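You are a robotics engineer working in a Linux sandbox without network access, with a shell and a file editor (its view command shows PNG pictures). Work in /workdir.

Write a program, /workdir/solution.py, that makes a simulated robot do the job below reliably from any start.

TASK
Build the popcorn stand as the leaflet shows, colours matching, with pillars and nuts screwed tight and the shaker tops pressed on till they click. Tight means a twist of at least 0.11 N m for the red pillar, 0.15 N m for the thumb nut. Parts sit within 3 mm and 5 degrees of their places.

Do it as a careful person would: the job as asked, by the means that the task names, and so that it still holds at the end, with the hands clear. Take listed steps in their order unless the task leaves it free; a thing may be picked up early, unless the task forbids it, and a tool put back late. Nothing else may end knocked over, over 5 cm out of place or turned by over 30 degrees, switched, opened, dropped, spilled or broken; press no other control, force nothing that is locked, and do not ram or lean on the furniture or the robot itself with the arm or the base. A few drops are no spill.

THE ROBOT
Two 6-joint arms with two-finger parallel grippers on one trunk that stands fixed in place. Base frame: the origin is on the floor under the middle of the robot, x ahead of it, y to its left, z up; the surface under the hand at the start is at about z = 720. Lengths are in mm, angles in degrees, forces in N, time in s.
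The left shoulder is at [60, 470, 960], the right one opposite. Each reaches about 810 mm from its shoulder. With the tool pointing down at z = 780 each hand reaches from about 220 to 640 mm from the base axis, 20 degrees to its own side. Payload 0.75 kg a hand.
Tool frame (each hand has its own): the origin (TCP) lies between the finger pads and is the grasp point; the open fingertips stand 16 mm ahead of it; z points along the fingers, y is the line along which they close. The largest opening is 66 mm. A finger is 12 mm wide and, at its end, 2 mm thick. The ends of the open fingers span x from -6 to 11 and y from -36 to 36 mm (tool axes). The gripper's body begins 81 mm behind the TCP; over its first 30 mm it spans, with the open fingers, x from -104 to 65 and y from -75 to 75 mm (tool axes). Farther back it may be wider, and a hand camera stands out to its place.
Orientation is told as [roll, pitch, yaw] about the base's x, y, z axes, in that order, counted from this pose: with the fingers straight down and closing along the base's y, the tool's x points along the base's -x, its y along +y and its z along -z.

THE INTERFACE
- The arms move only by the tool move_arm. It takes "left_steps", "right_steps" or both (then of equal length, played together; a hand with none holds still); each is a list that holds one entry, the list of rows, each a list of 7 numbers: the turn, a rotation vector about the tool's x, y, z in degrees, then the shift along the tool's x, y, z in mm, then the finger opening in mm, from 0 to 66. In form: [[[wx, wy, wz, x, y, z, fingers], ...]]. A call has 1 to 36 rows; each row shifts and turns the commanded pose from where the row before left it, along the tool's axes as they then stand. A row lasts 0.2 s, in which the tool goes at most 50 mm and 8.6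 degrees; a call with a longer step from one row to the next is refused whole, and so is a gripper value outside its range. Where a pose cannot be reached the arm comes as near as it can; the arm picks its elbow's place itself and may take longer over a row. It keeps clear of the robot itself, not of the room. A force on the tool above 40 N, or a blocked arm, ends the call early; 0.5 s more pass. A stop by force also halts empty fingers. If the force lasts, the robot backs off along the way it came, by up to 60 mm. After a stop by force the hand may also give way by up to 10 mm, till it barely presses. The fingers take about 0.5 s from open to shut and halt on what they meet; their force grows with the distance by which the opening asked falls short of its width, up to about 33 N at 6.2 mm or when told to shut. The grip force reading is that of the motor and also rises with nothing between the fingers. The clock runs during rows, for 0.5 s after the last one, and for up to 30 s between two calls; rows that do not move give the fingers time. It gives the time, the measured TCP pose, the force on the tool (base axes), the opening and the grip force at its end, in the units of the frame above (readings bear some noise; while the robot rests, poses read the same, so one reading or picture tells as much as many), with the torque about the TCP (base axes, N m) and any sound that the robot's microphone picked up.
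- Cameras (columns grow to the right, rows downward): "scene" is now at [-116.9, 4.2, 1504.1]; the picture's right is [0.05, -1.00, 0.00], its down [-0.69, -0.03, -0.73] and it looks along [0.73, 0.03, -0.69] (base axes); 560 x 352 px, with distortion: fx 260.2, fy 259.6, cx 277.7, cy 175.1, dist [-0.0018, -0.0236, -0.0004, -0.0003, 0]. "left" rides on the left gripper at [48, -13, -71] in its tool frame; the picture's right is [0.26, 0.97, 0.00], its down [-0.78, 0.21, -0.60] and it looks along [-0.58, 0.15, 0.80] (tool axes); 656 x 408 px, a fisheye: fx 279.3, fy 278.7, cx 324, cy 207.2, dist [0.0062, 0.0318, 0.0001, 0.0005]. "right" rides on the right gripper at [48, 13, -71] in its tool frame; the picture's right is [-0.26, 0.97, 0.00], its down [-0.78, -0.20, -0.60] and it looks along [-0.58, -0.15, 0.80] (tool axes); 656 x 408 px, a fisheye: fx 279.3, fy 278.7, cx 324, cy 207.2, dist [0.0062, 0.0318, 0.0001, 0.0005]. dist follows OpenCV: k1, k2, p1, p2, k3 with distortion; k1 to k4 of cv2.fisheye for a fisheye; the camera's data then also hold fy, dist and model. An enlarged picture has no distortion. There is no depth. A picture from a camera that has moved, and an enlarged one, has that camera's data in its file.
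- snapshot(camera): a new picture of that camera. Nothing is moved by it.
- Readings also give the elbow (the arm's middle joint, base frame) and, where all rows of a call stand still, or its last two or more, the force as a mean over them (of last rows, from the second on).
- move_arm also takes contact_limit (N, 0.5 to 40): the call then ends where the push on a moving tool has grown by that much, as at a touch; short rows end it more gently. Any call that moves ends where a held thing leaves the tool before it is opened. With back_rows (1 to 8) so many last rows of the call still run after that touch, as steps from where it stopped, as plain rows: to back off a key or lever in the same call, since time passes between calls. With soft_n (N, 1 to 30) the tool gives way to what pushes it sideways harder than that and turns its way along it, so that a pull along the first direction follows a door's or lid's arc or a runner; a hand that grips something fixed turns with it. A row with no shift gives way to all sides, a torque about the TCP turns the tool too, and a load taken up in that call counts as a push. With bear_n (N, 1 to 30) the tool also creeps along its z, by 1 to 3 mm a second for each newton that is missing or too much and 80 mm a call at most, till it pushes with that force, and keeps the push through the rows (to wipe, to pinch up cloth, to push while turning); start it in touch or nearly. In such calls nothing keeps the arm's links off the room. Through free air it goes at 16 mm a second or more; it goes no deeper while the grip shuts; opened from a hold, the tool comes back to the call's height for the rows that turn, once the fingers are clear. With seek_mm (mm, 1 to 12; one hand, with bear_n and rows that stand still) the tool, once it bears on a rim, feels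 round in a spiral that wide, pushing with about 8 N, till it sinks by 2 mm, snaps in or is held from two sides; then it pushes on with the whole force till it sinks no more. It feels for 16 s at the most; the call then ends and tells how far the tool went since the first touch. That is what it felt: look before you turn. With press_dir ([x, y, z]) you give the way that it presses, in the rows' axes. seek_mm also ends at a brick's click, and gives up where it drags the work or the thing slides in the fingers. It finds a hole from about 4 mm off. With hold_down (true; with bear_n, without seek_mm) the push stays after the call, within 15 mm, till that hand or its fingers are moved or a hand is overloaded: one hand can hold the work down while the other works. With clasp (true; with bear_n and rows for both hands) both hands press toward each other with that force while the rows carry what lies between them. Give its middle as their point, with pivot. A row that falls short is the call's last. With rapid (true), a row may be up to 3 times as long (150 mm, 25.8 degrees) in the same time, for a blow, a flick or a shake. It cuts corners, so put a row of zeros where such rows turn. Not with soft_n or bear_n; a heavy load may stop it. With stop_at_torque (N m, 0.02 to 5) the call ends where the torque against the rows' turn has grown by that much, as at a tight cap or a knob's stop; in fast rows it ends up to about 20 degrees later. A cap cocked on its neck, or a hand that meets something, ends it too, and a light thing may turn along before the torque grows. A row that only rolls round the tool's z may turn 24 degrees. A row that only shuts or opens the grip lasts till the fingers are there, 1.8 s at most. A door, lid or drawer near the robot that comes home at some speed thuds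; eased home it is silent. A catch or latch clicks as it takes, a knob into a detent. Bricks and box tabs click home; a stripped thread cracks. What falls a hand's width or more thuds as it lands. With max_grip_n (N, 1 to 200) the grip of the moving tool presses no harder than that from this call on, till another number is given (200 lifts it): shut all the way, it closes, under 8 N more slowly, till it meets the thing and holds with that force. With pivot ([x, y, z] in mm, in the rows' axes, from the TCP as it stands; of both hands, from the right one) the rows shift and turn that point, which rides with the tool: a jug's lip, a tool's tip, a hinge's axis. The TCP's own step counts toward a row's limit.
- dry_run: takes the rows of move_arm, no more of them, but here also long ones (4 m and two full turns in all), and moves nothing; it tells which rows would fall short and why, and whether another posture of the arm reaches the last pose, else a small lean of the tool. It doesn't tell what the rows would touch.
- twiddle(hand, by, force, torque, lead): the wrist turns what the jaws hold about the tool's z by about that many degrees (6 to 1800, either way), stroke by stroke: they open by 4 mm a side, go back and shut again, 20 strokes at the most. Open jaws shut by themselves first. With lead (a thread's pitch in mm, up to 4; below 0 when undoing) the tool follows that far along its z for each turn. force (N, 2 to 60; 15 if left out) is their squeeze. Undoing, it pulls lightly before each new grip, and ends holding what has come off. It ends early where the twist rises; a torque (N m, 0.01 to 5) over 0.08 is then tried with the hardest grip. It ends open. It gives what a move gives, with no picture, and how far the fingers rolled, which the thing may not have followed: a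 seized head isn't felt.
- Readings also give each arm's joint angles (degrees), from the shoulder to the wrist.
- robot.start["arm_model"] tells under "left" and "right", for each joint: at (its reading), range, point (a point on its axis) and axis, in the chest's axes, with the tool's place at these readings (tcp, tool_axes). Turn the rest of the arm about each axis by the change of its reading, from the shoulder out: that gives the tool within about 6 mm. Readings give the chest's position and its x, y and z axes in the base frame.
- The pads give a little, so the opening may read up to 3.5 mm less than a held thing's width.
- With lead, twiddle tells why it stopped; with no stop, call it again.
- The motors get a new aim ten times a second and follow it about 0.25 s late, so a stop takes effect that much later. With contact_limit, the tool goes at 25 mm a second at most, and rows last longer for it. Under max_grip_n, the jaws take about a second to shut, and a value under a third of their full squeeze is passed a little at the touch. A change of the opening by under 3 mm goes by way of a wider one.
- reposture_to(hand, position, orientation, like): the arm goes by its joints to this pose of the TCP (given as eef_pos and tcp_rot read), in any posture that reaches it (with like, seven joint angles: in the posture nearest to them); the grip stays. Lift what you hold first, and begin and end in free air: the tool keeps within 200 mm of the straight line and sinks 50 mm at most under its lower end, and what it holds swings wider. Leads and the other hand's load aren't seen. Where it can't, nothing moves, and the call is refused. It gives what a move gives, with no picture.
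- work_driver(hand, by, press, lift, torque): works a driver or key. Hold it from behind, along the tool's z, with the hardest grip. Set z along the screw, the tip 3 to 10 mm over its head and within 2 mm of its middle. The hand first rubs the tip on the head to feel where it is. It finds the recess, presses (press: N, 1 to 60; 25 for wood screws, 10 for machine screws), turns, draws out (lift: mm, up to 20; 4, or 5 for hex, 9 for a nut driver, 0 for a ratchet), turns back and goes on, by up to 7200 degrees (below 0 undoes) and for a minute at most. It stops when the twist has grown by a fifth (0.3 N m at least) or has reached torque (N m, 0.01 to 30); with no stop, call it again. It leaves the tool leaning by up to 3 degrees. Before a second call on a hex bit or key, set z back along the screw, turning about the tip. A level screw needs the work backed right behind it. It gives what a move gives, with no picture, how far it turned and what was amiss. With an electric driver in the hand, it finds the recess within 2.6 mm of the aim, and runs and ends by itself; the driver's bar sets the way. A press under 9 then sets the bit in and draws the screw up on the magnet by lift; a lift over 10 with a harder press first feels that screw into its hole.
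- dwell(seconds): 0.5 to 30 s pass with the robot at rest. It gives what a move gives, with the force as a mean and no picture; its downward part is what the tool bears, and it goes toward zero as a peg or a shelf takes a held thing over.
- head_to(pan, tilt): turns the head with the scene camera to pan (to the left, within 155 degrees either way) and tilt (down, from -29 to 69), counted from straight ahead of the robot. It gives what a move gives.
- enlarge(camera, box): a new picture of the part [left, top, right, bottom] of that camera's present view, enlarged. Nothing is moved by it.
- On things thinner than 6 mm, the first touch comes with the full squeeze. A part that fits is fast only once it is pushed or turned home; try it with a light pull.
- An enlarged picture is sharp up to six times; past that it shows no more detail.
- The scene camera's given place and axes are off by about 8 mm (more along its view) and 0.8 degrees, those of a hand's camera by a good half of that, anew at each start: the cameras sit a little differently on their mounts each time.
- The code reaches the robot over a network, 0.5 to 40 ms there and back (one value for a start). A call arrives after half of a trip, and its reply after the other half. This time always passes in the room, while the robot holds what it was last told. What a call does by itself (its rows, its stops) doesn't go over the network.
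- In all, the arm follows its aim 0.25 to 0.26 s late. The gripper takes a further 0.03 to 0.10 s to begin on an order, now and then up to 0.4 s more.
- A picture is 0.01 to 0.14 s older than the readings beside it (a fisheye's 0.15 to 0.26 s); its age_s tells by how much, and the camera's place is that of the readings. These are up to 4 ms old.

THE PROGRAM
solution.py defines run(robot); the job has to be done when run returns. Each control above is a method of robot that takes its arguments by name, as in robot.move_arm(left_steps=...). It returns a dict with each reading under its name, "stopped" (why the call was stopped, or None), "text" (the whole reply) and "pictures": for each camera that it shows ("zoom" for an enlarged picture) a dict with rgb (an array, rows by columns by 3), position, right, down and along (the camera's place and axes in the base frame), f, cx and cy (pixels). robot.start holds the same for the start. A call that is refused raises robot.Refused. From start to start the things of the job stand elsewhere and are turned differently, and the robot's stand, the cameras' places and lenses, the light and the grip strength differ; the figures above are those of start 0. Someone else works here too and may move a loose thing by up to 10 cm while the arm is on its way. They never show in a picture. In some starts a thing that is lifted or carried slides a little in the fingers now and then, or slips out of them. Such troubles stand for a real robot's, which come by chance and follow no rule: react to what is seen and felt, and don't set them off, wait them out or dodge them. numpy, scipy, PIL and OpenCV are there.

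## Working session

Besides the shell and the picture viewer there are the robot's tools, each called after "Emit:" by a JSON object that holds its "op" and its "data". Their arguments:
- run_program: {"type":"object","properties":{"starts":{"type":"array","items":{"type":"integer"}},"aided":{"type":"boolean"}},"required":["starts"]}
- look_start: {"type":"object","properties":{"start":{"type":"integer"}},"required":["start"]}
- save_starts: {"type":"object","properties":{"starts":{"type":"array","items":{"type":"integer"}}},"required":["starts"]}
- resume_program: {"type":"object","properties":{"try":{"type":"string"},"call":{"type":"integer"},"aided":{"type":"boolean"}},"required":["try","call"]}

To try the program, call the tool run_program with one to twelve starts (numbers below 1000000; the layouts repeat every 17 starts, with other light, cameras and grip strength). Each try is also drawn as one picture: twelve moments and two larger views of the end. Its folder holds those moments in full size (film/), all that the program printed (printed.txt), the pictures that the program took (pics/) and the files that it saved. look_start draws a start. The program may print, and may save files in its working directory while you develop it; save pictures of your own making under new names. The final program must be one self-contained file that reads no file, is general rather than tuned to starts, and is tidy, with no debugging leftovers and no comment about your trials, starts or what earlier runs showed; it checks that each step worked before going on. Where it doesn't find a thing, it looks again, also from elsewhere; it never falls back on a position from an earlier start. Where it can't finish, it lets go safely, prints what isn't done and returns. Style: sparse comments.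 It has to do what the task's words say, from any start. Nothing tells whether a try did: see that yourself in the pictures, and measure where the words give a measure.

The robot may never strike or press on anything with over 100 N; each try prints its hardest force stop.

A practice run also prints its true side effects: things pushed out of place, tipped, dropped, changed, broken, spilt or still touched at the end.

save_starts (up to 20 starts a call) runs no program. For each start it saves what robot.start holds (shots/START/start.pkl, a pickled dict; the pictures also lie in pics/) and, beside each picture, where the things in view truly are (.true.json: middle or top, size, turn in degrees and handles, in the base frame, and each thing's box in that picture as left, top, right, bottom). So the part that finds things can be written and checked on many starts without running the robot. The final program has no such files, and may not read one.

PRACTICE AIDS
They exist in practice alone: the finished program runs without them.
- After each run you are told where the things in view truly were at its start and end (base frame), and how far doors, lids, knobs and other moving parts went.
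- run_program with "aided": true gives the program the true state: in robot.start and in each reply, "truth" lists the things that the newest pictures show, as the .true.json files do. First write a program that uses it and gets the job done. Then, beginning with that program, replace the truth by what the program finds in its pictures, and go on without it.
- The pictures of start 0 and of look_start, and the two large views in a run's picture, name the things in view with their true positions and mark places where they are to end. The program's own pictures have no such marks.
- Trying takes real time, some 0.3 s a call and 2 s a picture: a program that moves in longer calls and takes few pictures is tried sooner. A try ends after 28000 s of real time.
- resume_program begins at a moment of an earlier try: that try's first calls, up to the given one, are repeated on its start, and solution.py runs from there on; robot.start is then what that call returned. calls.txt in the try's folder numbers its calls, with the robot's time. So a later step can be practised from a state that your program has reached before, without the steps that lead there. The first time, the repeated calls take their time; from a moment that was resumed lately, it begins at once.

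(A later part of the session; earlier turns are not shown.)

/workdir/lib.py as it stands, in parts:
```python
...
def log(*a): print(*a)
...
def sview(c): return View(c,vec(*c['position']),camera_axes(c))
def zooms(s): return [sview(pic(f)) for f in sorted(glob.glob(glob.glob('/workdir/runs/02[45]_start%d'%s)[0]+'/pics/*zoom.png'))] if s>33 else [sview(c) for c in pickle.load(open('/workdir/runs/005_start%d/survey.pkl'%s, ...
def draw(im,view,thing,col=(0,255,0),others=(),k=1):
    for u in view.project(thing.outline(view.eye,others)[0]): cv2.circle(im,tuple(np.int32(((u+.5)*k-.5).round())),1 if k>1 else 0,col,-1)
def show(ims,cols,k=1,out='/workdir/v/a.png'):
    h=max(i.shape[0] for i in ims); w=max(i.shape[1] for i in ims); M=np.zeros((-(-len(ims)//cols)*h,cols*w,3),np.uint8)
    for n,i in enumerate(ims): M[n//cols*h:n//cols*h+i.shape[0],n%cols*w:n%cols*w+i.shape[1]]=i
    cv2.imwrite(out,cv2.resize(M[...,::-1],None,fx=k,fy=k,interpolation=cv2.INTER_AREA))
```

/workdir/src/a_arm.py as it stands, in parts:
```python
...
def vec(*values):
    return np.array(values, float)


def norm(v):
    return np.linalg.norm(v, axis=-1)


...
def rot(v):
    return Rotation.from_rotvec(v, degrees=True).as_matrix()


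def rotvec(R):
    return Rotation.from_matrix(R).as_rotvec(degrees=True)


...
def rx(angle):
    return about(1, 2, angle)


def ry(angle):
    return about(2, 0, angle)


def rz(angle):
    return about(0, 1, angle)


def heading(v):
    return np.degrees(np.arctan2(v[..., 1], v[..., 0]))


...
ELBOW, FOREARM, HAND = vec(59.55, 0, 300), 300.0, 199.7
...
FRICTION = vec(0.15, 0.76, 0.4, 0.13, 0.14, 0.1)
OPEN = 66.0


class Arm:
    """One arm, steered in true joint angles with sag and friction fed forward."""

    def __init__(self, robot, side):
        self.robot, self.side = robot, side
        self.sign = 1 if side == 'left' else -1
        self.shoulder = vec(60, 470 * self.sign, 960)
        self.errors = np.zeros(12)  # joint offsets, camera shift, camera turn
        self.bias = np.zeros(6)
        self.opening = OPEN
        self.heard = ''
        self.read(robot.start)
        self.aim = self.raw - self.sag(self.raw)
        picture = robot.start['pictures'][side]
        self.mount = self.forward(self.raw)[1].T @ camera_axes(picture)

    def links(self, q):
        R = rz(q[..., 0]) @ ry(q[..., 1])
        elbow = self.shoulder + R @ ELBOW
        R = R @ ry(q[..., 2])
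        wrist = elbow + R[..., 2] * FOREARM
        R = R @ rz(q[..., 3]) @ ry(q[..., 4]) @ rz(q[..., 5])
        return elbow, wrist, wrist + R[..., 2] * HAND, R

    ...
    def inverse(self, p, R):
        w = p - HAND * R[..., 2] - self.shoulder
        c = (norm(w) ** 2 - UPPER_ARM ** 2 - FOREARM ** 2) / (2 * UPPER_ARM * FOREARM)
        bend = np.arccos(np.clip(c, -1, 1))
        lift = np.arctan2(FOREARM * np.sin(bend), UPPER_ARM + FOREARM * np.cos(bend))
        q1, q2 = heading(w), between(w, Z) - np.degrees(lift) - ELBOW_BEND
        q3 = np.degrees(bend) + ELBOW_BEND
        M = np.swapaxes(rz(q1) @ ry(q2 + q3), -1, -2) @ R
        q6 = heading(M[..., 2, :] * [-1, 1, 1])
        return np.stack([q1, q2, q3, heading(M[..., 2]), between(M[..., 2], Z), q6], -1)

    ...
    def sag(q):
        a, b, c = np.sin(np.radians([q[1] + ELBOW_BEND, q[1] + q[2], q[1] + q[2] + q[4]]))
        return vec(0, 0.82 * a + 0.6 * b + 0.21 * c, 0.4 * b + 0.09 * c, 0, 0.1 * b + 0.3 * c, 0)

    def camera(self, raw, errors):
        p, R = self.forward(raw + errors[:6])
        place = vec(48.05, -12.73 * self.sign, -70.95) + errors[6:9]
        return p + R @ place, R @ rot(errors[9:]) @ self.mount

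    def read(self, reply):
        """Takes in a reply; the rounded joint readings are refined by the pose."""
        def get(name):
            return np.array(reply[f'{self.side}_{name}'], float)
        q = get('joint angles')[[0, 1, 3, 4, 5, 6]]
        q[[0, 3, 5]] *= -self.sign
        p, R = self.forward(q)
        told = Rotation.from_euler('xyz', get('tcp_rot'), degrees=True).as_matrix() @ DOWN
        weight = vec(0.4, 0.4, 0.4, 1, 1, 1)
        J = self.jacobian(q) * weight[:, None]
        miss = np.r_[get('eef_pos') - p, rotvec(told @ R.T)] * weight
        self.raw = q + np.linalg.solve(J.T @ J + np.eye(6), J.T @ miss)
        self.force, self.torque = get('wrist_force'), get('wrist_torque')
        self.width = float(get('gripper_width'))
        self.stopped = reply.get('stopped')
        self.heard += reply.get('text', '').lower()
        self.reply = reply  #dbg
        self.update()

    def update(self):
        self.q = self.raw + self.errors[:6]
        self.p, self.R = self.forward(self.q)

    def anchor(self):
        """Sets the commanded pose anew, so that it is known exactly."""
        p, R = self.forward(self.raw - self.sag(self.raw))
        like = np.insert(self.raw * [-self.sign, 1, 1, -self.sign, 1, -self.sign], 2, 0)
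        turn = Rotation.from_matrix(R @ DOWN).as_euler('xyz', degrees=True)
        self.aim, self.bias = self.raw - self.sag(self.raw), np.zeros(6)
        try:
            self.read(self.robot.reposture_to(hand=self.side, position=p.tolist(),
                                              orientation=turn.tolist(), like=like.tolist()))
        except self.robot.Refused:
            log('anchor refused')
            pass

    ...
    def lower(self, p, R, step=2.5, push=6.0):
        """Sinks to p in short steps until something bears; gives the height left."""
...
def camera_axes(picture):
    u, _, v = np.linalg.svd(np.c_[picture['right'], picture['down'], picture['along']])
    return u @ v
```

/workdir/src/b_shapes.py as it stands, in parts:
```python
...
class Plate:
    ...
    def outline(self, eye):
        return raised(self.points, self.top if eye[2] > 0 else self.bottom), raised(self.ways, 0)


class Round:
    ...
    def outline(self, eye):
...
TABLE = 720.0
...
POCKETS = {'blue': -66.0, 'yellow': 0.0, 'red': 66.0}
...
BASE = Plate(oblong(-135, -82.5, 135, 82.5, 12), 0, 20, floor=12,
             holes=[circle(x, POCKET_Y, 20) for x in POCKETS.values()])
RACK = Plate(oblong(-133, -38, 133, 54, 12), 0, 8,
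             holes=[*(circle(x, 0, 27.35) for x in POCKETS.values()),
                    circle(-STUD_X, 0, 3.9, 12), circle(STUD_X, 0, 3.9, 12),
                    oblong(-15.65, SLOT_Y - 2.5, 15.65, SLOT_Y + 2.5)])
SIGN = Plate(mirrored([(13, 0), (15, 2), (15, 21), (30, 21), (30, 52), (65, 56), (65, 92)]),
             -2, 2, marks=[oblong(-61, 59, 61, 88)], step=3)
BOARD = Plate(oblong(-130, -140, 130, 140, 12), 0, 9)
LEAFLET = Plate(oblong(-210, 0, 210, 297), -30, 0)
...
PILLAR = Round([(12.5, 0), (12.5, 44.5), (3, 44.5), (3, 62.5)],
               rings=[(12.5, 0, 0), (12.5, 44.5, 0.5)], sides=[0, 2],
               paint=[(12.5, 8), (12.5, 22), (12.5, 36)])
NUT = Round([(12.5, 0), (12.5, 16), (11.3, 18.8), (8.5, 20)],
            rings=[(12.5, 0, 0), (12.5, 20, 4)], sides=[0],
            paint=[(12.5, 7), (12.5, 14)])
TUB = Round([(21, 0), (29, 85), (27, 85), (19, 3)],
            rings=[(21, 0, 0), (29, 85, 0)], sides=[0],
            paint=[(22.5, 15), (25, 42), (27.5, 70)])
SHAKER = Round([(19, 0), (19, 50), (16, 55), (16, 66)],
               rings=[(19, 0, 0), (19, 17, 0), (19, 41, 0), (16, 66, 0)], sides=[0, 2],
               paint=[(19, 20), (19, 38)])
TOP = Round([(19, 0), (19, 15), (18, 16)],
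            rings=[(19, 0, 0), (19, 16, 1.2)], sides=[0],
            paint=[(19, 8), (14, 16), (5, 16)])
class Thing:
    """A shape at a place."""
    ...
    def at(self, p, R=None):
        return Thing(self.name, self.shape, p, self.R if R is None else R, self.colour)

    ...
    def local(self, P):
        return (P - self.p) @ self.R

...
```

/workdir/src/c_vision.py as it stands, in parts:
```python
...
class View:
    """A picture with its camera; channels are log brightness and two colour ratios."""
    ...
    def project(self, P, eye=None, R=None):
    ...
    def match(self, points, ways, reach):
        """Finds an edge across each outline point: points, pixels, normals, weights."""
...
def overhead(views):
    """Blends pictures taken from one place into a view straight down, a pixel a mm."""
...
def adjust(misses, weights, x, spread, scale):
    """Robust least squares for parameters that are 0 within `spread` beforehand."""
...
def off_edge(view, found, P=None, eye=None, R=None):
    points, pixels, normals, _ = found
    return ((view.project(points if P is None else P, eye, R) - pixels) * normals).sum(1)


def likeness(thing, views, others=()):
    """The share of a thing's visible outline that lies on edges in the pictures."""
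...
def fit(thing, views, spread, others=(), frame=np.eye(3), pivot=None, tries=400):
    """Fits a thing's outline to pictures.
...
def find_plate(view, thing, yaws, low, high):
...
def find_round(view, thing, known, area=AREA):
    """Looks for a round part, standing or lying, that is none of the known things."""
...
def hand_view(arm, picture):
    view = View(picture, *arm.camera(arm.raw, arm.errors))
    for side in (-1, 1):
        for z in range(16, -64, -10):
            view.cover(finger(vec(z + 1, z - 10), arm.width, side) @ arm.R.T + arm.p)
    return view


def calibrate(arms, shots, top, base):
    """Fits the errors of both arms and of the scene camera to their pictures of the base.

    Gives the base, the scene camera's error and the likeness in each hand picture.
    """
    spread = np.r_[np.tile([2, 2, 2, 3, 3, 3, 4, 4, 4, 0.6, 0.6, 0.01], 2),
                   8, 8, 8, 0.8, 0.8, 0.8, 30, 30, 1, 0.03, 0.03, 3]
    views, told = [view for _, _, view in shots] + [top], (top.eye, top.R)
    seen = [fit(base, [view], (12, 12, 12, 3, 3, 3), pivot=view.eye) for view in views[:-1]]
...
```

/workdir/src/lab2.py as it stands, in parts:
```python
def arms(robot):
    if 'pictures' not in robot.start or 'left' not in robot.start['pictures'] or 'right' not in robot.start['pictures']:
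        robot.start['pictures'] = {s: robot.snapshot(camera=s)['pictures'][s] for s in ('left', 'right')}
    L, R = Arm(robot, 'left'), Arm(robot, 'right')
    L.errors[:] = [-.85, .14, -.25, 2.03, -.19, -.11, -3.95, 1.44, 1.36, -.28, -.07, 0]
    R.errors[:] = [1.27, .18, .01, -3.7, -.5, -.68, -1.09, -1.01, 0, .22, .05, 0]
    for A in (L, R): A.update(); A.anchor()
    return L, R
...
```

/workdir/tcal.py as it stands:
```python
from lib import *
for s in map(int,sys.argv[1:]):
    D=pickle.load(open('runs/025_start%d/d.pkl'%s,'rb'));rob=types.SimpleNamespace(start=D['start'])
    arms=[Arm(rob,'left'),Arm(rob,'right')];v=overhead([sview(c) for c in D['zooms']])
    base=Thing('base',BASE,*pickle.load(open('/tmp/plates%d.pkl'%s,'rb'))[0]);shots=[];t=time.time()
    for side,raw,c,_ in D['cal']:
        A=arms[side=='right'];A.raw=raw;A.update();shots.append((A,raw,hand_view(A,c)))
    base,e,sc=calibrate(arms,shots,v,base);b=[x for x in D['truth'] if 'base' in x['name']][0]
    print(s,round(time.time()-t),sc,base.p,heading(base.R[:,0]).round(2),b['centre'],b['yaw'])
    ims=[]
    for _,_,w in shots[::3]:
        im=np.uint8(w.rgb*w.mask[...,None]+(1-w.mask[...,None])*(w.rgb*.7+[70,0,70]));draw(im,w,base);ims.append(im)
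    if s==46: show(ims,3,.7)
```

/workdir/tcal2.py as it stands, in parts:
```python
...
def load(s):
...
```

View /workdir/v/a.png

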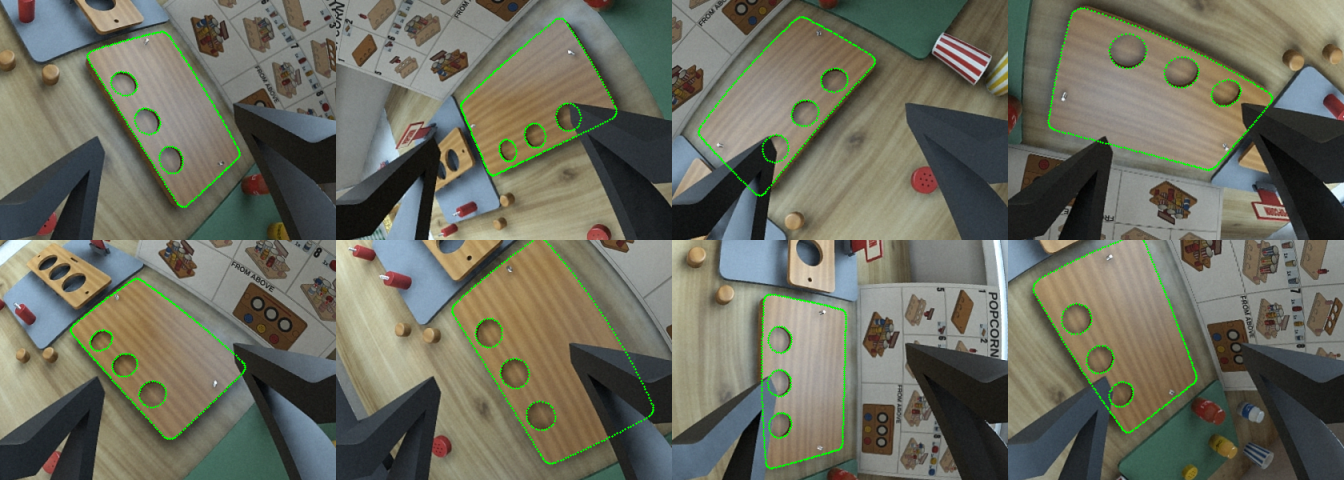

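```bash
cd /workdir && python - <<'E'
s=open('src/a_arm.py').read()
def rep(a,b):
    global s
    assert a in s,a
    s=s.replace(a,b)
rep('''class Arm:
''','''def chain(q):
    """Elbow, wrist, tool point and tool axes as seen from the shoulder."""
    R = rz(q[..., 0]) @ ry(q[..., 1])
    elbow = R @ ELBOW
    R = R @ ry(q[..., 2])
    wrist = elbow + R[..., 2] * FOREARM
    R = R @ rz(q[..., 3]) @ ry(q[..., 4]) @ rz(q[..., 5])
    return elbow, wrist, wrist + R[..., 2] * HAND, R


class Arm:
''')
rep('''        self.errors = np.zeros(12)  # joint offsets, camera shift, camera turn
''','''        self.raw = np.zeros(6)
        self.correct(np.zeros(18))
''')
rep("self.mount = self.forward(self.raw)[1].T","self.mount = chain(self.raw)[3].T")
a=s.index("    def links(self"); b=s.index("        c = (norm(w) ** 2")
s=s[:a]+'''    def correct(self, errors):
        """Sets the joint offsets and the shift and turn of the camera and of the shoulder."""
        self.errors = errors
        self.origin, self.stance = self.shoulder + errors[12:15], rot(errors[15:])
        self.update()

    def forward(self, q):
        _, _, p, R = chain(q)
        return self.origin + p @ self.stance.T, self.stance @ R

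    def inverse(self, p, R):
        R = self.stance.T @ R
        w = (p - self.origin) @ self.stance - HAND * R[..., 2]
'''+s[b:]
rep('''        p, R = self.forward(raw + errors[:6])
        place = vec(48.05, -12.73 * self.sign, -70.95) + errors[6:9]
        return p + R @ place, R @ rot(errors[9:]) @ self.mount
''','''        _, _, p, R = chain(raw + errors[:6])
        eye = p + R @ (CAMERA * [1, self.sign, 1] + errors[6:9])
        stance = rot(errors[15:])
        return (self.shoulder + errors[12:15] + stance @ eye,
                stance @ R @ rot(errors[9:12]) @ self.mount)
''')
rep("OPEN = 66.0","CAMERA = vec(48.05, -12.73, -70.95)\nOPEN = 66.0")
rep('''        p, R = self.forward(q)
        told''','''        _, _, p, R = chain(q)
        told''')
rep("get('eef_pos') - p,","get('eef_pos') - self.shoulder - p,")
rep("p, R = self.forward(self.raw - self.sag(self.raw))","_, _, p, R = chain(self.raw - self.sag(self.raw))\n        p = p + self.shoulder")
rep("self.heard += reply.get('text', '').lower()","self.heard += str(reply.get('heard') or '')")
open('src/a_arm.py','w').write(s)
s=open('src/c_vision.py').read()
a=s.index("def calibrate(")
s=s[:a]+'''ARM_ERRORS = vec(1.5, 1.5, 1.5, 3, 3, 3, 4, 4, 5, 0.4, 0.4, 0.3, 5, 5, 5, 0.8, 0.8, 0.01)


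def calibrate(arms, shots, top, base):
    """Fits the errors of both arms and of the scene camera to their pictures of the base.

    Gives the base, the scene camera's error and the likeness in each hand picture.
    """
    spread = np.r_[ARM_ERRORS, ARM_ERRORS, 8, 8, 8, 0.8, 0.8, 0.8, 30, 30, 0.1, 0.01, 0.01, 3]
    views, told = [view for _, _, view in shots] + [top], (top.eye, top.R)
    level = base.at(vec(*base.p[:2], TABLE), rz(heading(base.R[:, 0])))

    def cameras(x):
        hands = [arm.camera(raw, x[18 * arms.index(arm):][:18]) for arm, raw, _ in shots]
        return hands + [(told[0] + x[36:39], rot(x[39:42]) @ told[1])]

    def placed(x):
        return level.at(level.p + x[42:45], rot(x[45:]) @ level.R)

    x = np.zeros(48)
    for doubt, scales in ((3.5, (40, 15, 6, 2, 1)), (1, (4, 2, 1)), (0, (0.5,)), (0, (0.4,))):
        seen = [fit(base, [view], doubt * vec(4, 4, 4, 1, 1, 1), pivot=view.eye, tries=200)
                if doubt else (base, likeness(base, [view])) for view in views[:-1]] + [(base, 1)]
        found = [view.match(*pose.outline(view.eye), 2) for view, (pose, _) in zip(views, seen)]
        points = [pose.local(f[0]) for f, (pose, _) in zip(found, seen)]
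        weights = np.concatenate([f[3] * score ** 4 for f, (_, score) in zip(found, seen)])

        def misses(x):
            now = placed(x)
            return np.concatenate([off_edge(view, f, now.place(P), *camera)
                                   for view, f, P, camera in zip(views, found, points, cameras(x))])
        for scale in scales:
            x = adjust(misses, weights / max(scale, 1) ** 2, x, spread, scale)
        for view, camera in zip(views, cameras(x)):
            view.eye, view.R = camera
        base = placed(x)
        log('   calib', vec(*[s for _, s in seen]))
    for arm, errors in zip(arms, x[:36].reshape(2, 18)):
        arm.correct(errors)
        log('   errors', errors)
    log('   scene', x[36:42])
    return base, x[36:42], vec(*[likeness(base, [view]) for view in views[:-1]])
'''
open('src/c_vision.py','w').write(s)
s=open('tcal.py').read()
rep("for _,_,w in shots[::3]:\n","for side,raw,c,_ in D['cal'][::9]:\n        A=arms[side=='right'];A.raw=raw;A.update();w=hand_view(A,c)\n")
rep("if s==46: show(ims,3,.7)","if s==46: show([i[80:330,100:560] for i in ims],2,1.2)")
open('tcal.py','w').write(s)
E
export OMP_NUM_THREADS=1 OPENBLAS_NUM_THREADS=1; python tcal.py 46 47 48 > /tmp/o1 2>&1 & python tcal.py 49 50 > /tmp/o2 2>&1; wait; cat /tmp/o1 /tmp/o2 | grep -v 'calib\|scene'
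```

```text
   errors [-0.55  0.11 -0.32  2.02 -0.15 -0.    1.57  4.23 -7.68  0.24 -0.23 -0.02 -2.01 -0.99 -0.1   0.24 -0.04 -0.  ]
   errors [ 1.32  0.74 -0.05 -3.64 -0.51 -1.13 -6.2   3.78  8.2   0.1  -0.61 -0.04 -1.03  3.2  -0.79 -0.04 -0.82  0.  ]
46 4 [0.83 0.83 0.88 0.77 0.89 0.78 0.29 0.78 0.85 0.8  0.9  0.84 0.86 0.84 0.87 0.88 0.82 0.85] [445.75 -14.09 720.  ] 93.74 [445.0, -15.0, 736.0] 94.0
   errors [-1.54 -0.08 -0.36  3.6   0.11  1.16 -0.08 -7.39  2.34  0.09  0.48  0.05 -0.95  1.    1.84  0.53  0.19 -0.  ]
   errors [-0.58 -0.07 -0.36  1.69  1.62  0.5  -3.55  1.18  1.09 -0.7  -0.05 -0.    1.42  0.47  2.23  0.07  0.43 -0.  ]
47 4 [0.74 0.83 0.83 0.78 0.77 0.8  0.83 0.82 0.41 0.82 0.75 0.8  0.88 0.83 0.66 0.84 0.9  0.79] [550.55  -8.43 720.  ] -82.41 [553.0, -9.0, 736.0] -82.0
   errors [ 0.5  -0.3  -0.03 -2.5  -2.55  0.03 -3.06  0.61  0.97 -0.06  0.11  0.   -1.85  1.77  1.59  0.21  0.29  0.  ]
   errors [-0.27 -0.13 -0.4   0.29 -0.53 -1.92 -2.94  2.68  4.67 -0.29 -0.12 -0.04 -0.95 -0.33  3.   -0.2   0.5  -0.  ]
48 5 [0.91 0.77 0.88 0.72 0.86 0.89 0.87 0.89 0.91 0.8  0.65 0.73 0.82 0.75 0.77 0.84 0.82 0.84] [560.82  -5.87 720.  ] -85.38 [557.0, -3.0, 736.0] -85.0
   errors [ 0.01  0.63 -0.57  1.27 -1.11 -3.63 -2.26 -1.63 -1.17 -0.32  0.03 -0.03 -0.23  1.93  1.52 -0.05 -0.02  0.  ]
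   errors [-0.75 -0.02 -0.92  4.82 -2.39  1.3   0.44 -1.23 -7.33 -0.47 -0.06  0.02  0.66 -3.23  4.25 -0.92  0.41 -0.  ]
49 4 [0.55 0.93 0.92 0.93 0.81 0.91 0.91 0.91 0.93 0.74 0.87 0.82 0.78 0.7  0.88 0.11 0.87 0.88] [561.05 -82.16 720.  ] -91.82 [553.0, -88.0, 736.0] -92.0
   errors [-0.29  0.33  0.59  1.47 -0.66 -0.46 -5.56  4.7  -0.34 -0.22  0.14 -0.02  0.48 -1.8   1.6  -0.02 -0.44 -0.  ]
   errors [ 0.32  0.03  0.33 -0.67 -0.36 -0.19  0.99  3.37  4.66  0.08 -0.37 -0.02  2.34  0.97  2.15 -0.29 -0.24  0.  ]
50 5 [0.83 0.9  0.86 0.86 0.77 0.89 0.86 0.76 0.65 0.89 0.85 0.89 0.86 0.87 0.89 0.88 0.79 0.82] [475.7  -11.56 720.  ] -5.69 [475.0, -12.0, 736.0] -6.0
```

View /workdir/v/a.png

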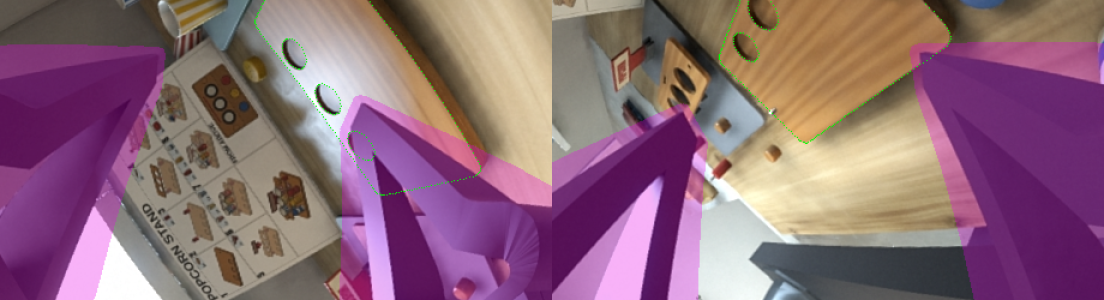

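```bash
cd /workdir && cat > /tmp/t.py <<'E'
from lib import *
import lib; lib.log=lambda *a:0
ims=[]
for s in (46,47,49,50):
    D=pickle.load(open('runs/025_start%d/d.pkl'%s,'rb'));rob=types.SimpleNamespace(start=D['start'])
    arms=[Arm(rob,'left'),Arm(rob,'right')];v=overhead([sview(c) for c in D['zooms']])
    base=Thing('base',BASE,*pickle.load(open('/tmp/plates%d.pkl'%s,'rb'))[0]);shots=[]
    for side,raw,c,_ in D['cal']:
        A=arms[side=='right'];A.raw=raw;A.update();shots.append((A,raw,hand_view(A,c)))
    base,e,sc=calibrate(arms,shots,v,base)
    for i,(A,raw,w) in enumerate(shots):
        if sc[i]<.67:
            pose,q=fit(base,[w],(8,8,8,2,2,2),pivot=w.eye);fd=w.match(*pose.outline(w.eye),1.5);P=base.place(pose.local(fd[0]))
            x=np.zeros(6)
            for k in(10,3,.5): x=adjust(lambda x:off_edge(w,fd,P,*A.camera(raw+x,A.errors)),fd[3],x,np.full(6,.2),k)
            print(s,i,sc[i].round(2),q.round(2),raw.round(),(raw-shots[i-1][1]).round(),x)
            im=w.rgb.copy();draw(im,w,base);ims.append(im[:260,140:520])
show(ims[:6],3,1)
E
python - < /tmp/t.py
```

```text
46 6 0.29 0.82 [-61.  -0. 130.  94.  17.  82.] [ -8. -31.  54. 103. -46.  81.] [ 0.1  -0.01  0.11 -0.05  0.23 -0.01]
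47 8 0.41 0.85 [-40.  55.  34. -14.  66. 153.] [ -5.  36. -61. -17.  42.   2.] [ 0.1   0.05 -0.02 -0.01 -0.15 -0.14]
47 14 0.66 0.83 [ 53.  11. 119. -90.  17.   1.] [  5. -22.  47. -86. -46.   6.] [-0.05  0.02  0.04  0.01  0.07 -0.01]
49 0 0.55 0.9 [ -62.   51.   42.   29.   55. -155.] [-118.    5.   -1.   65.  -23. -311.] [-0.05 -0.07  0.09 -0.04  0.13 -0.02]
49 15 0.11 0.91 [ 28.  57.  28.  24.  88. 142.] [  5.  49. -86. -36.  62.  53.] [-0.02 -0.49 -0.83  0.27 -1.01 -0.18]
50 8 0.65 0.61 [-29.  22. 103. -66.  19. 132.] [  28.   13.  -15. -145.    2.   90.] [-0.64 -0.14 -0.32 -0.41  0.15 -0.34]
```

View /workdir/v/a.png

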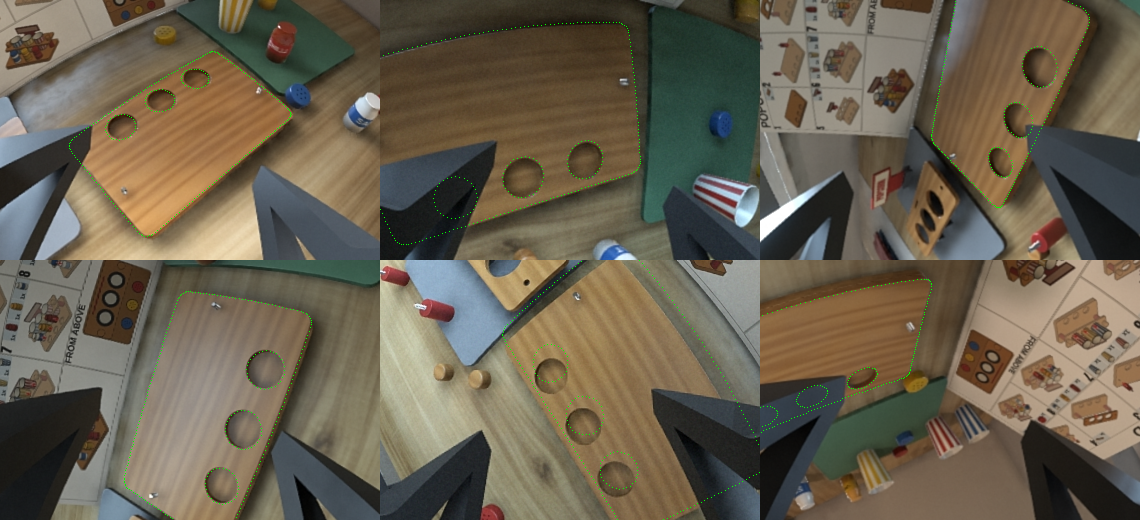

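```bash
cd /workdir && tail -9 runs/025_start49/log.txt | cut -c1-220; tail -12 runs/025_start49/calls.txt | tr '\n' ';'; python - <<'E'
from lib import *
for s in (49,46):
  D=pickle.load(open('runs/025_start%d/d.pkl'%s,'rb'));rob=types.SimpleNamespace(start=D['start']);arms=[Arm(rob,'left'),Arm(rob,'right')]
  for i,(side,raw,c,_) in enumerate(D['cal']):
    A=arms[side=='right'];e,R=A.camera(raw,A.errors)
    if i in ((0,1,13,14,15,16) if s==49 else (5,6,7)): print(s,i,c['position']-e,rotvec(camera_axes(c)@R.T))
E
```

```text
lowest 909.2763848729151
    . r run<<module> 25 t 73.1 p [ 469.6 -210.9  953.1] z [24.8 34.4] q6 90 F [ 8.3  3.7 -1.5] T [0.   0.07 0.19] w 66.0 0.0  
lowest 909.2448340790629
    . r run<<module> 10 t 75.6 p [ 551.5 -111.2  916.1] z [-6.  23.1] q6 142 F [3.8 1.4 1.8] T [ 0.16 -0.08 -0.06] w 66.0 0.0  
lowest 915.5047455622301
    . r run<<module> 15 t 79.1 p [410.7 -67.9 973.5] z [35.4 22.8] q6 147 F [6.  8.2 0.4] T [-0.15  0.08 -0.13] w 66.0 0.0  
lowest 976.8516627149631
    . r run<<module> 8 t 81.2 p [492.8 -39.1 976.1] z [34.9 -8.5] q6 156 F [ -8.9 -14.2  -2.5] T [ 0.06 -0.15  0.14] w 66.0 0.1  
    . r to<park 15 t 84.7 p [ 249.5 -431.1 1082. ] z [ 0.4 -0.1] q6 12 F [3.9 0.6 1.9] T [-0.02 -0.22  0.  ] w 66.0 0.1  
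40 63.0 s snapshot;41 67.5 s move_arm;42 67.6 s snapshot;43 73.1 s move_arm;44 73.1 s snapshot;45 75.6 s move_arm;46 75.6 s snapshot;47 79.1 s move_arm;48 79.1 s snapshot;49 81.2 s move_arm;50 81.2 s snapshot;51 84.7 s move_arm;49 0 [-0.39 -0.34 -0.33] [-0.06  0.04 -0.01]
49 1 [-0.79 -0.46 -0.62] [-0.08 -0.04 -0.03]
49 13 [ 0.03  0.91 -0.37] [ 0.02  0.08 -0.05]
49 14 [ 0.27  1.01 -0.43] [-0.07  0.03 -0.02]
49 15 [ 0.24  0.96 -0.33] [-0.13 -0.02 -0.04]
49 16 [ 0.16  1.24 -0.32] [ 0.01 -0.05  0.01]
46 5 [ 0.08 -1.17 -0.63] [ 0.08 -0.01 -0.03]
46 6 [ 0.03 -1.41 -0.75] [ 0.09 -0.06 -0.02]
46 7 [ 0.1  -1.34 -0.67] [ 0.05 -0.01 -0.02]
```

```bash
cd /workdir && cat > tfind.py <<'E'
from lib import *
def top_view(s):
    f='/tmp/top%d.pkl'%s
    if not os.path.exists(f):
        z=zooms(s);v=overhead(z);b=[x for x in true_things(s%17) if 'base' in x['name']][0];true=Thing('b',BASE,vec(*b['centre'][:2],720),rz(b['yaw']))
        seen,q=fit(true,[v],(8,8,8,.8,.8,.8),pivot=v.eye,tries=1000);M=true.R@seen.R.T
        for w in z: w.eye=true.place(seen.local(w.eye));w.R=M@w.R
        v=overhead(z);pickle.dump((dict(rgb=v.rgb,f=v.focus[0],cx=v.centre[0],cy=v.centre[1]),v.eye,v.R,v.rgb.sum(2)==0),open(f,'wb'))
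    return View(*pickle.load(open(f,'rb')))
TN={'blue tub':'blue striped','red tub':'red striped','yellow tub':'yellow striped','blue shaker':'salt','yellow shaker':'cheese','red shaker':'chilli','blue top':'blue shaker top','red top':'red shaker top','yellow top':'yellow shaker top','red pillar':'pillar','wood nut':'nut'}
def fixtures(v,s):
    b=[x for x in true_things(s%17) if 'base' in x['name']][0];base=Thing('b',BASE,vec(*b['centre'][:2],720),rz(b['yaw']))
    return [base]+find_fixtures(v)
if __name__=='__main__':
  for s in map(int,sys.argv[1:]):
    v=top_view(s);t=time.time();T=true_things(s%17);known=fixtures(v,s);t1=time.time();txt=''
    for thing in round_parts():
        f,q=find_round(v,thing,known);c=[x for x in T if TN[' '.join([f.colour,f.name.split()[-1]])] in x['name']]
        m=min(c,key=lambda x:norm(f.middle-x['centre'])) if c else dict(centre=0,tilt=0);d=norm(f.middle-m['centre'])
        txt+=' %.0f'%(q*100) if d<5 and abs(f.tilt-m['tilt'])<10 else ' [%s %.2f d%.0f t%.0f/%d @%d,%d]'%(f.name,q,d,f.tilt,m['tilt'],*f.middle[:2])
        if q>.4: known.append(f)
    print(s,'%d+%ds'%(t1-t,time.time()-t1),txt,flush=True)
    im=v.rgb.copy()
    for k in known: draw(im,v,k)
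    cv2.imwrite('/tmp/f%d.png'%s,im[...,::-1])
E
cat >> src/c_vision.py <<'E'


def round_parts():
    parts = [Thing(f'{colour} {name}', shape, colour=colour) for name, shape in
             (('tub', TUB), ('shaker', SHAKER), ('top', TOP)) for colour in POCKETS]
    return parts + [Thing(f'{which} {name}', shape, colour=colour) for name, shape, colour in
                    (('pillar', PILLAR, 'red'), ('nut', NUT, 'wood')) for which in ('first', 'second')]


def find_fixtures(view):
    """Finds the rack and the sign, the two boards and the leaflet."""
    def find(name, shape, height, lean, low, high):
        thing, score = find_plate(view, Thing(name, shape, Z * (TABLE + height), rx(lean)),
                                  range(-102, -77, 4), low, high)
        log('   found', name, thing.p.round(), round(heading(thing.R[:, 0]), 1), round(score, 2))
        return thing
    rack = find('rack', RACK, 25, 0, (420, 60), (700, 440))
    left = fit(Thing('left board', BOARD, vec(*rack.p[:2], TABLE), rz(heading(rack.R[:, 0]))),
               [view], (3, 3, 0, 0, 0, 1), [rack], tries=50)[0]
    sign = find('sign', SIGN, 9, 90, left.p[:2] + [70, -50], left.p[:2] + [150, 50])
    right = find('right board', BOARD, 0, 0, (450, -520), (660, -180))
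    middle = (left.p[1] + right.p[1]) / 2
    leaflet = find('leaflet', LEAFLET, 0, 64, (720, middle - 20), (850, middle + 20))
    sign.colour, leaflet.colour = 'red', 'all'
    return [rack, sign, left, right, leaflet]
E
export OMP_NUM_THREADS=1 OPENBLAS_NUM_THREADS=1; python tfind.py $(seq 34 42) > /tmp/o1 2>&1 & python tfind.py $(seq 43 50) > /tmp/o2 2>&1; wait; cat /tmp/o1 /tmp/o2 | grep -v found; for n in sign 'right board' leaflet; do cat /tmp/o1 /tmp/o2 | grep "found $n" | sed 's/.*\[/[/; s/  */ /g; s/\. / /g' | tr '\n' ' '; echo; done
```

```text
34 1+8s  67 67 81 [blue shaker 0.55 d13 t2/0 @424,-240] 64 54 79 91 76 76 76 97 94
35 1+9s  67 89 75 70 66 63 64 89 [red top 0.68 d8 t6/18 @403,-228] 83 75 100 98
36 1+9s  70 71 83 65 70 69 91 [yellow top 0.59 d15 t91/0 @545,-187] 93 76 75 99 88
37 1+17s  75 73 90 57 64 62 87 82 [red top 0.64 d21 t89/22 @409,-423] 82 70 97 [second nut 0.36 d573 t89/0 @636,-89]
38 1+16s  [blue tub 0.40 d5 t85/85 @597,-493] 71 70 [blue shaker 0.25 d366 t6/0 @295,26] 63 70 89 72 78 79 54 96 [second nut 0.50 d90 t89/0 @440,-124]
39 1+12s  89 80 67 77 64 57 74 60 77 76 72 99 82
40 2+24s  83 86 72 50 64 57 66 87 83 78 73 96 [second nut 0.75 d524 t90/0 @312,-53]
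41 2+12s  91 81 79 46 69 66 76 86 76 82 69 98 96
42 1+14s  82 92 [red tub 0.76 d13 t1/0 @452,-424] 63 68 66 [blue top 0.27 d1073 t2/0 @671,-394] 91 70 75 72 97 93
43 1+9s  88 85 82 58 64 56 74 94 [red top 0.58 d10 t4/23 @410,-302] [first pillar 0.73 d11 t2/0 @434,426] 70 95 79
44 1+10s  79 72 62 50 61 50 [blue top 0.69 d8 t15/18 @567,-449] 81 77 80 75 93 84
45 1+18s  47 77 83 73 72 65 71 59 64 78 [second pillar 0.68 d24 t101/0 @376,433] 84 75
46 1+12s  [blue tub 0.82 d5 t1/0 @782,-425] 61 73 60 60 66 [blue top 0.90 d6 t17/17 @399,-196] 60 69 68 [second pillar 0.63 d26 t93/0 @491,491] 95 91
47 1+8s  92 77 80 55 66 [red shaker 0.61 d6 t2/0 @765,-282] 72 77 65 76 71 98 98
48 1+13s  84 60 76 61 58 59 83 [yellow top 0.54 d15 t94/0 @454,-483] [red top 0.73 d16 t92/0 @466,-308] 79 [second pillar 0.66 d25 t95/0 @461,490] 96 92
49 2+15s  78 65 76 65 67 59 78 90 90 82 79 98 92
50 2+27s  [blue tub 0.39 d215 t83/0 @556,-329] 78 79 64 64 67 72 65 70 67 59 75 [second nut 0.63 d246 t93/31 @440,-80]
[655 294 728.] -90.0 0.56 [655 296 729.] -90.1 0.64 [656 293 731.] -90.8 0.69 [655 294 730.] -90.7 0.56 [656 293 729.] -90.3 0.52 [659 194 727.] -90.3 0.54 [655 294 728.] -90.1 0.58 [657 293 730.] -90.9 0.57 [687 299 731.] -92.8 0.6 [653 295 729.] -90.1 0.54 [654 293 729.] -90.4 0.53 [654 294 730.] -90.5 0.56 [656 294 730.] -90.3 0.66 [655 295 730.] -90.2 0.77 [655 294 729.] -90.3 0.64 [654 200 728.] -90.2 0.67 [658 292 730.] -90.8 0.58 
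[ 550 -303 722.] -89.9 0.75 [ 550 -303 722.] -89.7 0.71 [ 549 -306 719.] -90.3 0.82 [ 548 -303 721.] -90.1 0.74 [ 548 -304 721.] -90.2 0.82 [ 548 -403 721.] -90.2 0.85 [ 549 -303 722.] -89.8 0.74 [ 547 -303 721.] -90.4 0.79 [ 559 -294 722.] -92.0 0.78 [ 552 -303 720.] -89.7 0.71 [ 549 -304 721.] -90.0 0.74 [ 550 -303 720.] -89.8 0.76 [ 549 -303 723.] -89.9 0.8 [ 549 -302 722.] -89.7 0.86 [ 549 -303 721.] -89.9 0.76 [ 552 -401 719.] -89.6 0.78 [ 548 -304 721.] -90.3 0.77 
[693 -5 721.] -89.2 0.8 [693 -3 723.] -89.6 0.87 [692 -6 724.] -90.3 0.87 [693 -4 723.] -90.1 0.78 [692 -5 723.] -89.9 0.81 [ 694 -105 721.] -90.2 0.73 [693 -4 722.] -89.6 0.78 [692 -6 723.] -90.4 0.86 [714 -1 724.] -92.0 0.87 [694 -3 722.] -89.6 0.76 [693 -5 722.] -89.9 0.86 [692 -4 724.] -89.7 0.87 [693 -5 725.] -89.7 0.83 [692 -4 725.] -89.9 0.89 [693 -4 722.] -89.5 0.83 [692 -99 723.] -89.7 0.83 [693 -6 723.] -90.3 0.88 
```

```bash
cd /workdir && cat > crops.py <<'E'
from tfind import *
ims=[]
for a in sys.argv[1:]:
    s,x,y=map(int,a.split(','));v=top_view(s);u=np.int32(v.project(vec(x,y,745)));im=np.pad(cv2.imread('/tmp/f%d.png'%s)[...,::-1],((70,70),(70,70),(0,0)))
    ims.append(cv2.resize(np.uint8(255*(im[u[1]+10:u[1]+130,u[0]+10:u[0]+130]/255)**.7),None,fx=2,fy=2,interpolation=cv2.INTER_CUBIC))
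show(ims,6)
E
python crops.py 34,416,-237 36,556,-191 38,599,-489 38,651,-59 40,312,-53 41,564,-495 45,366,424 45,421,-282 46,479,480 48,463,-490 50,768,-367 50,408,162
```

```text
(no output)
```

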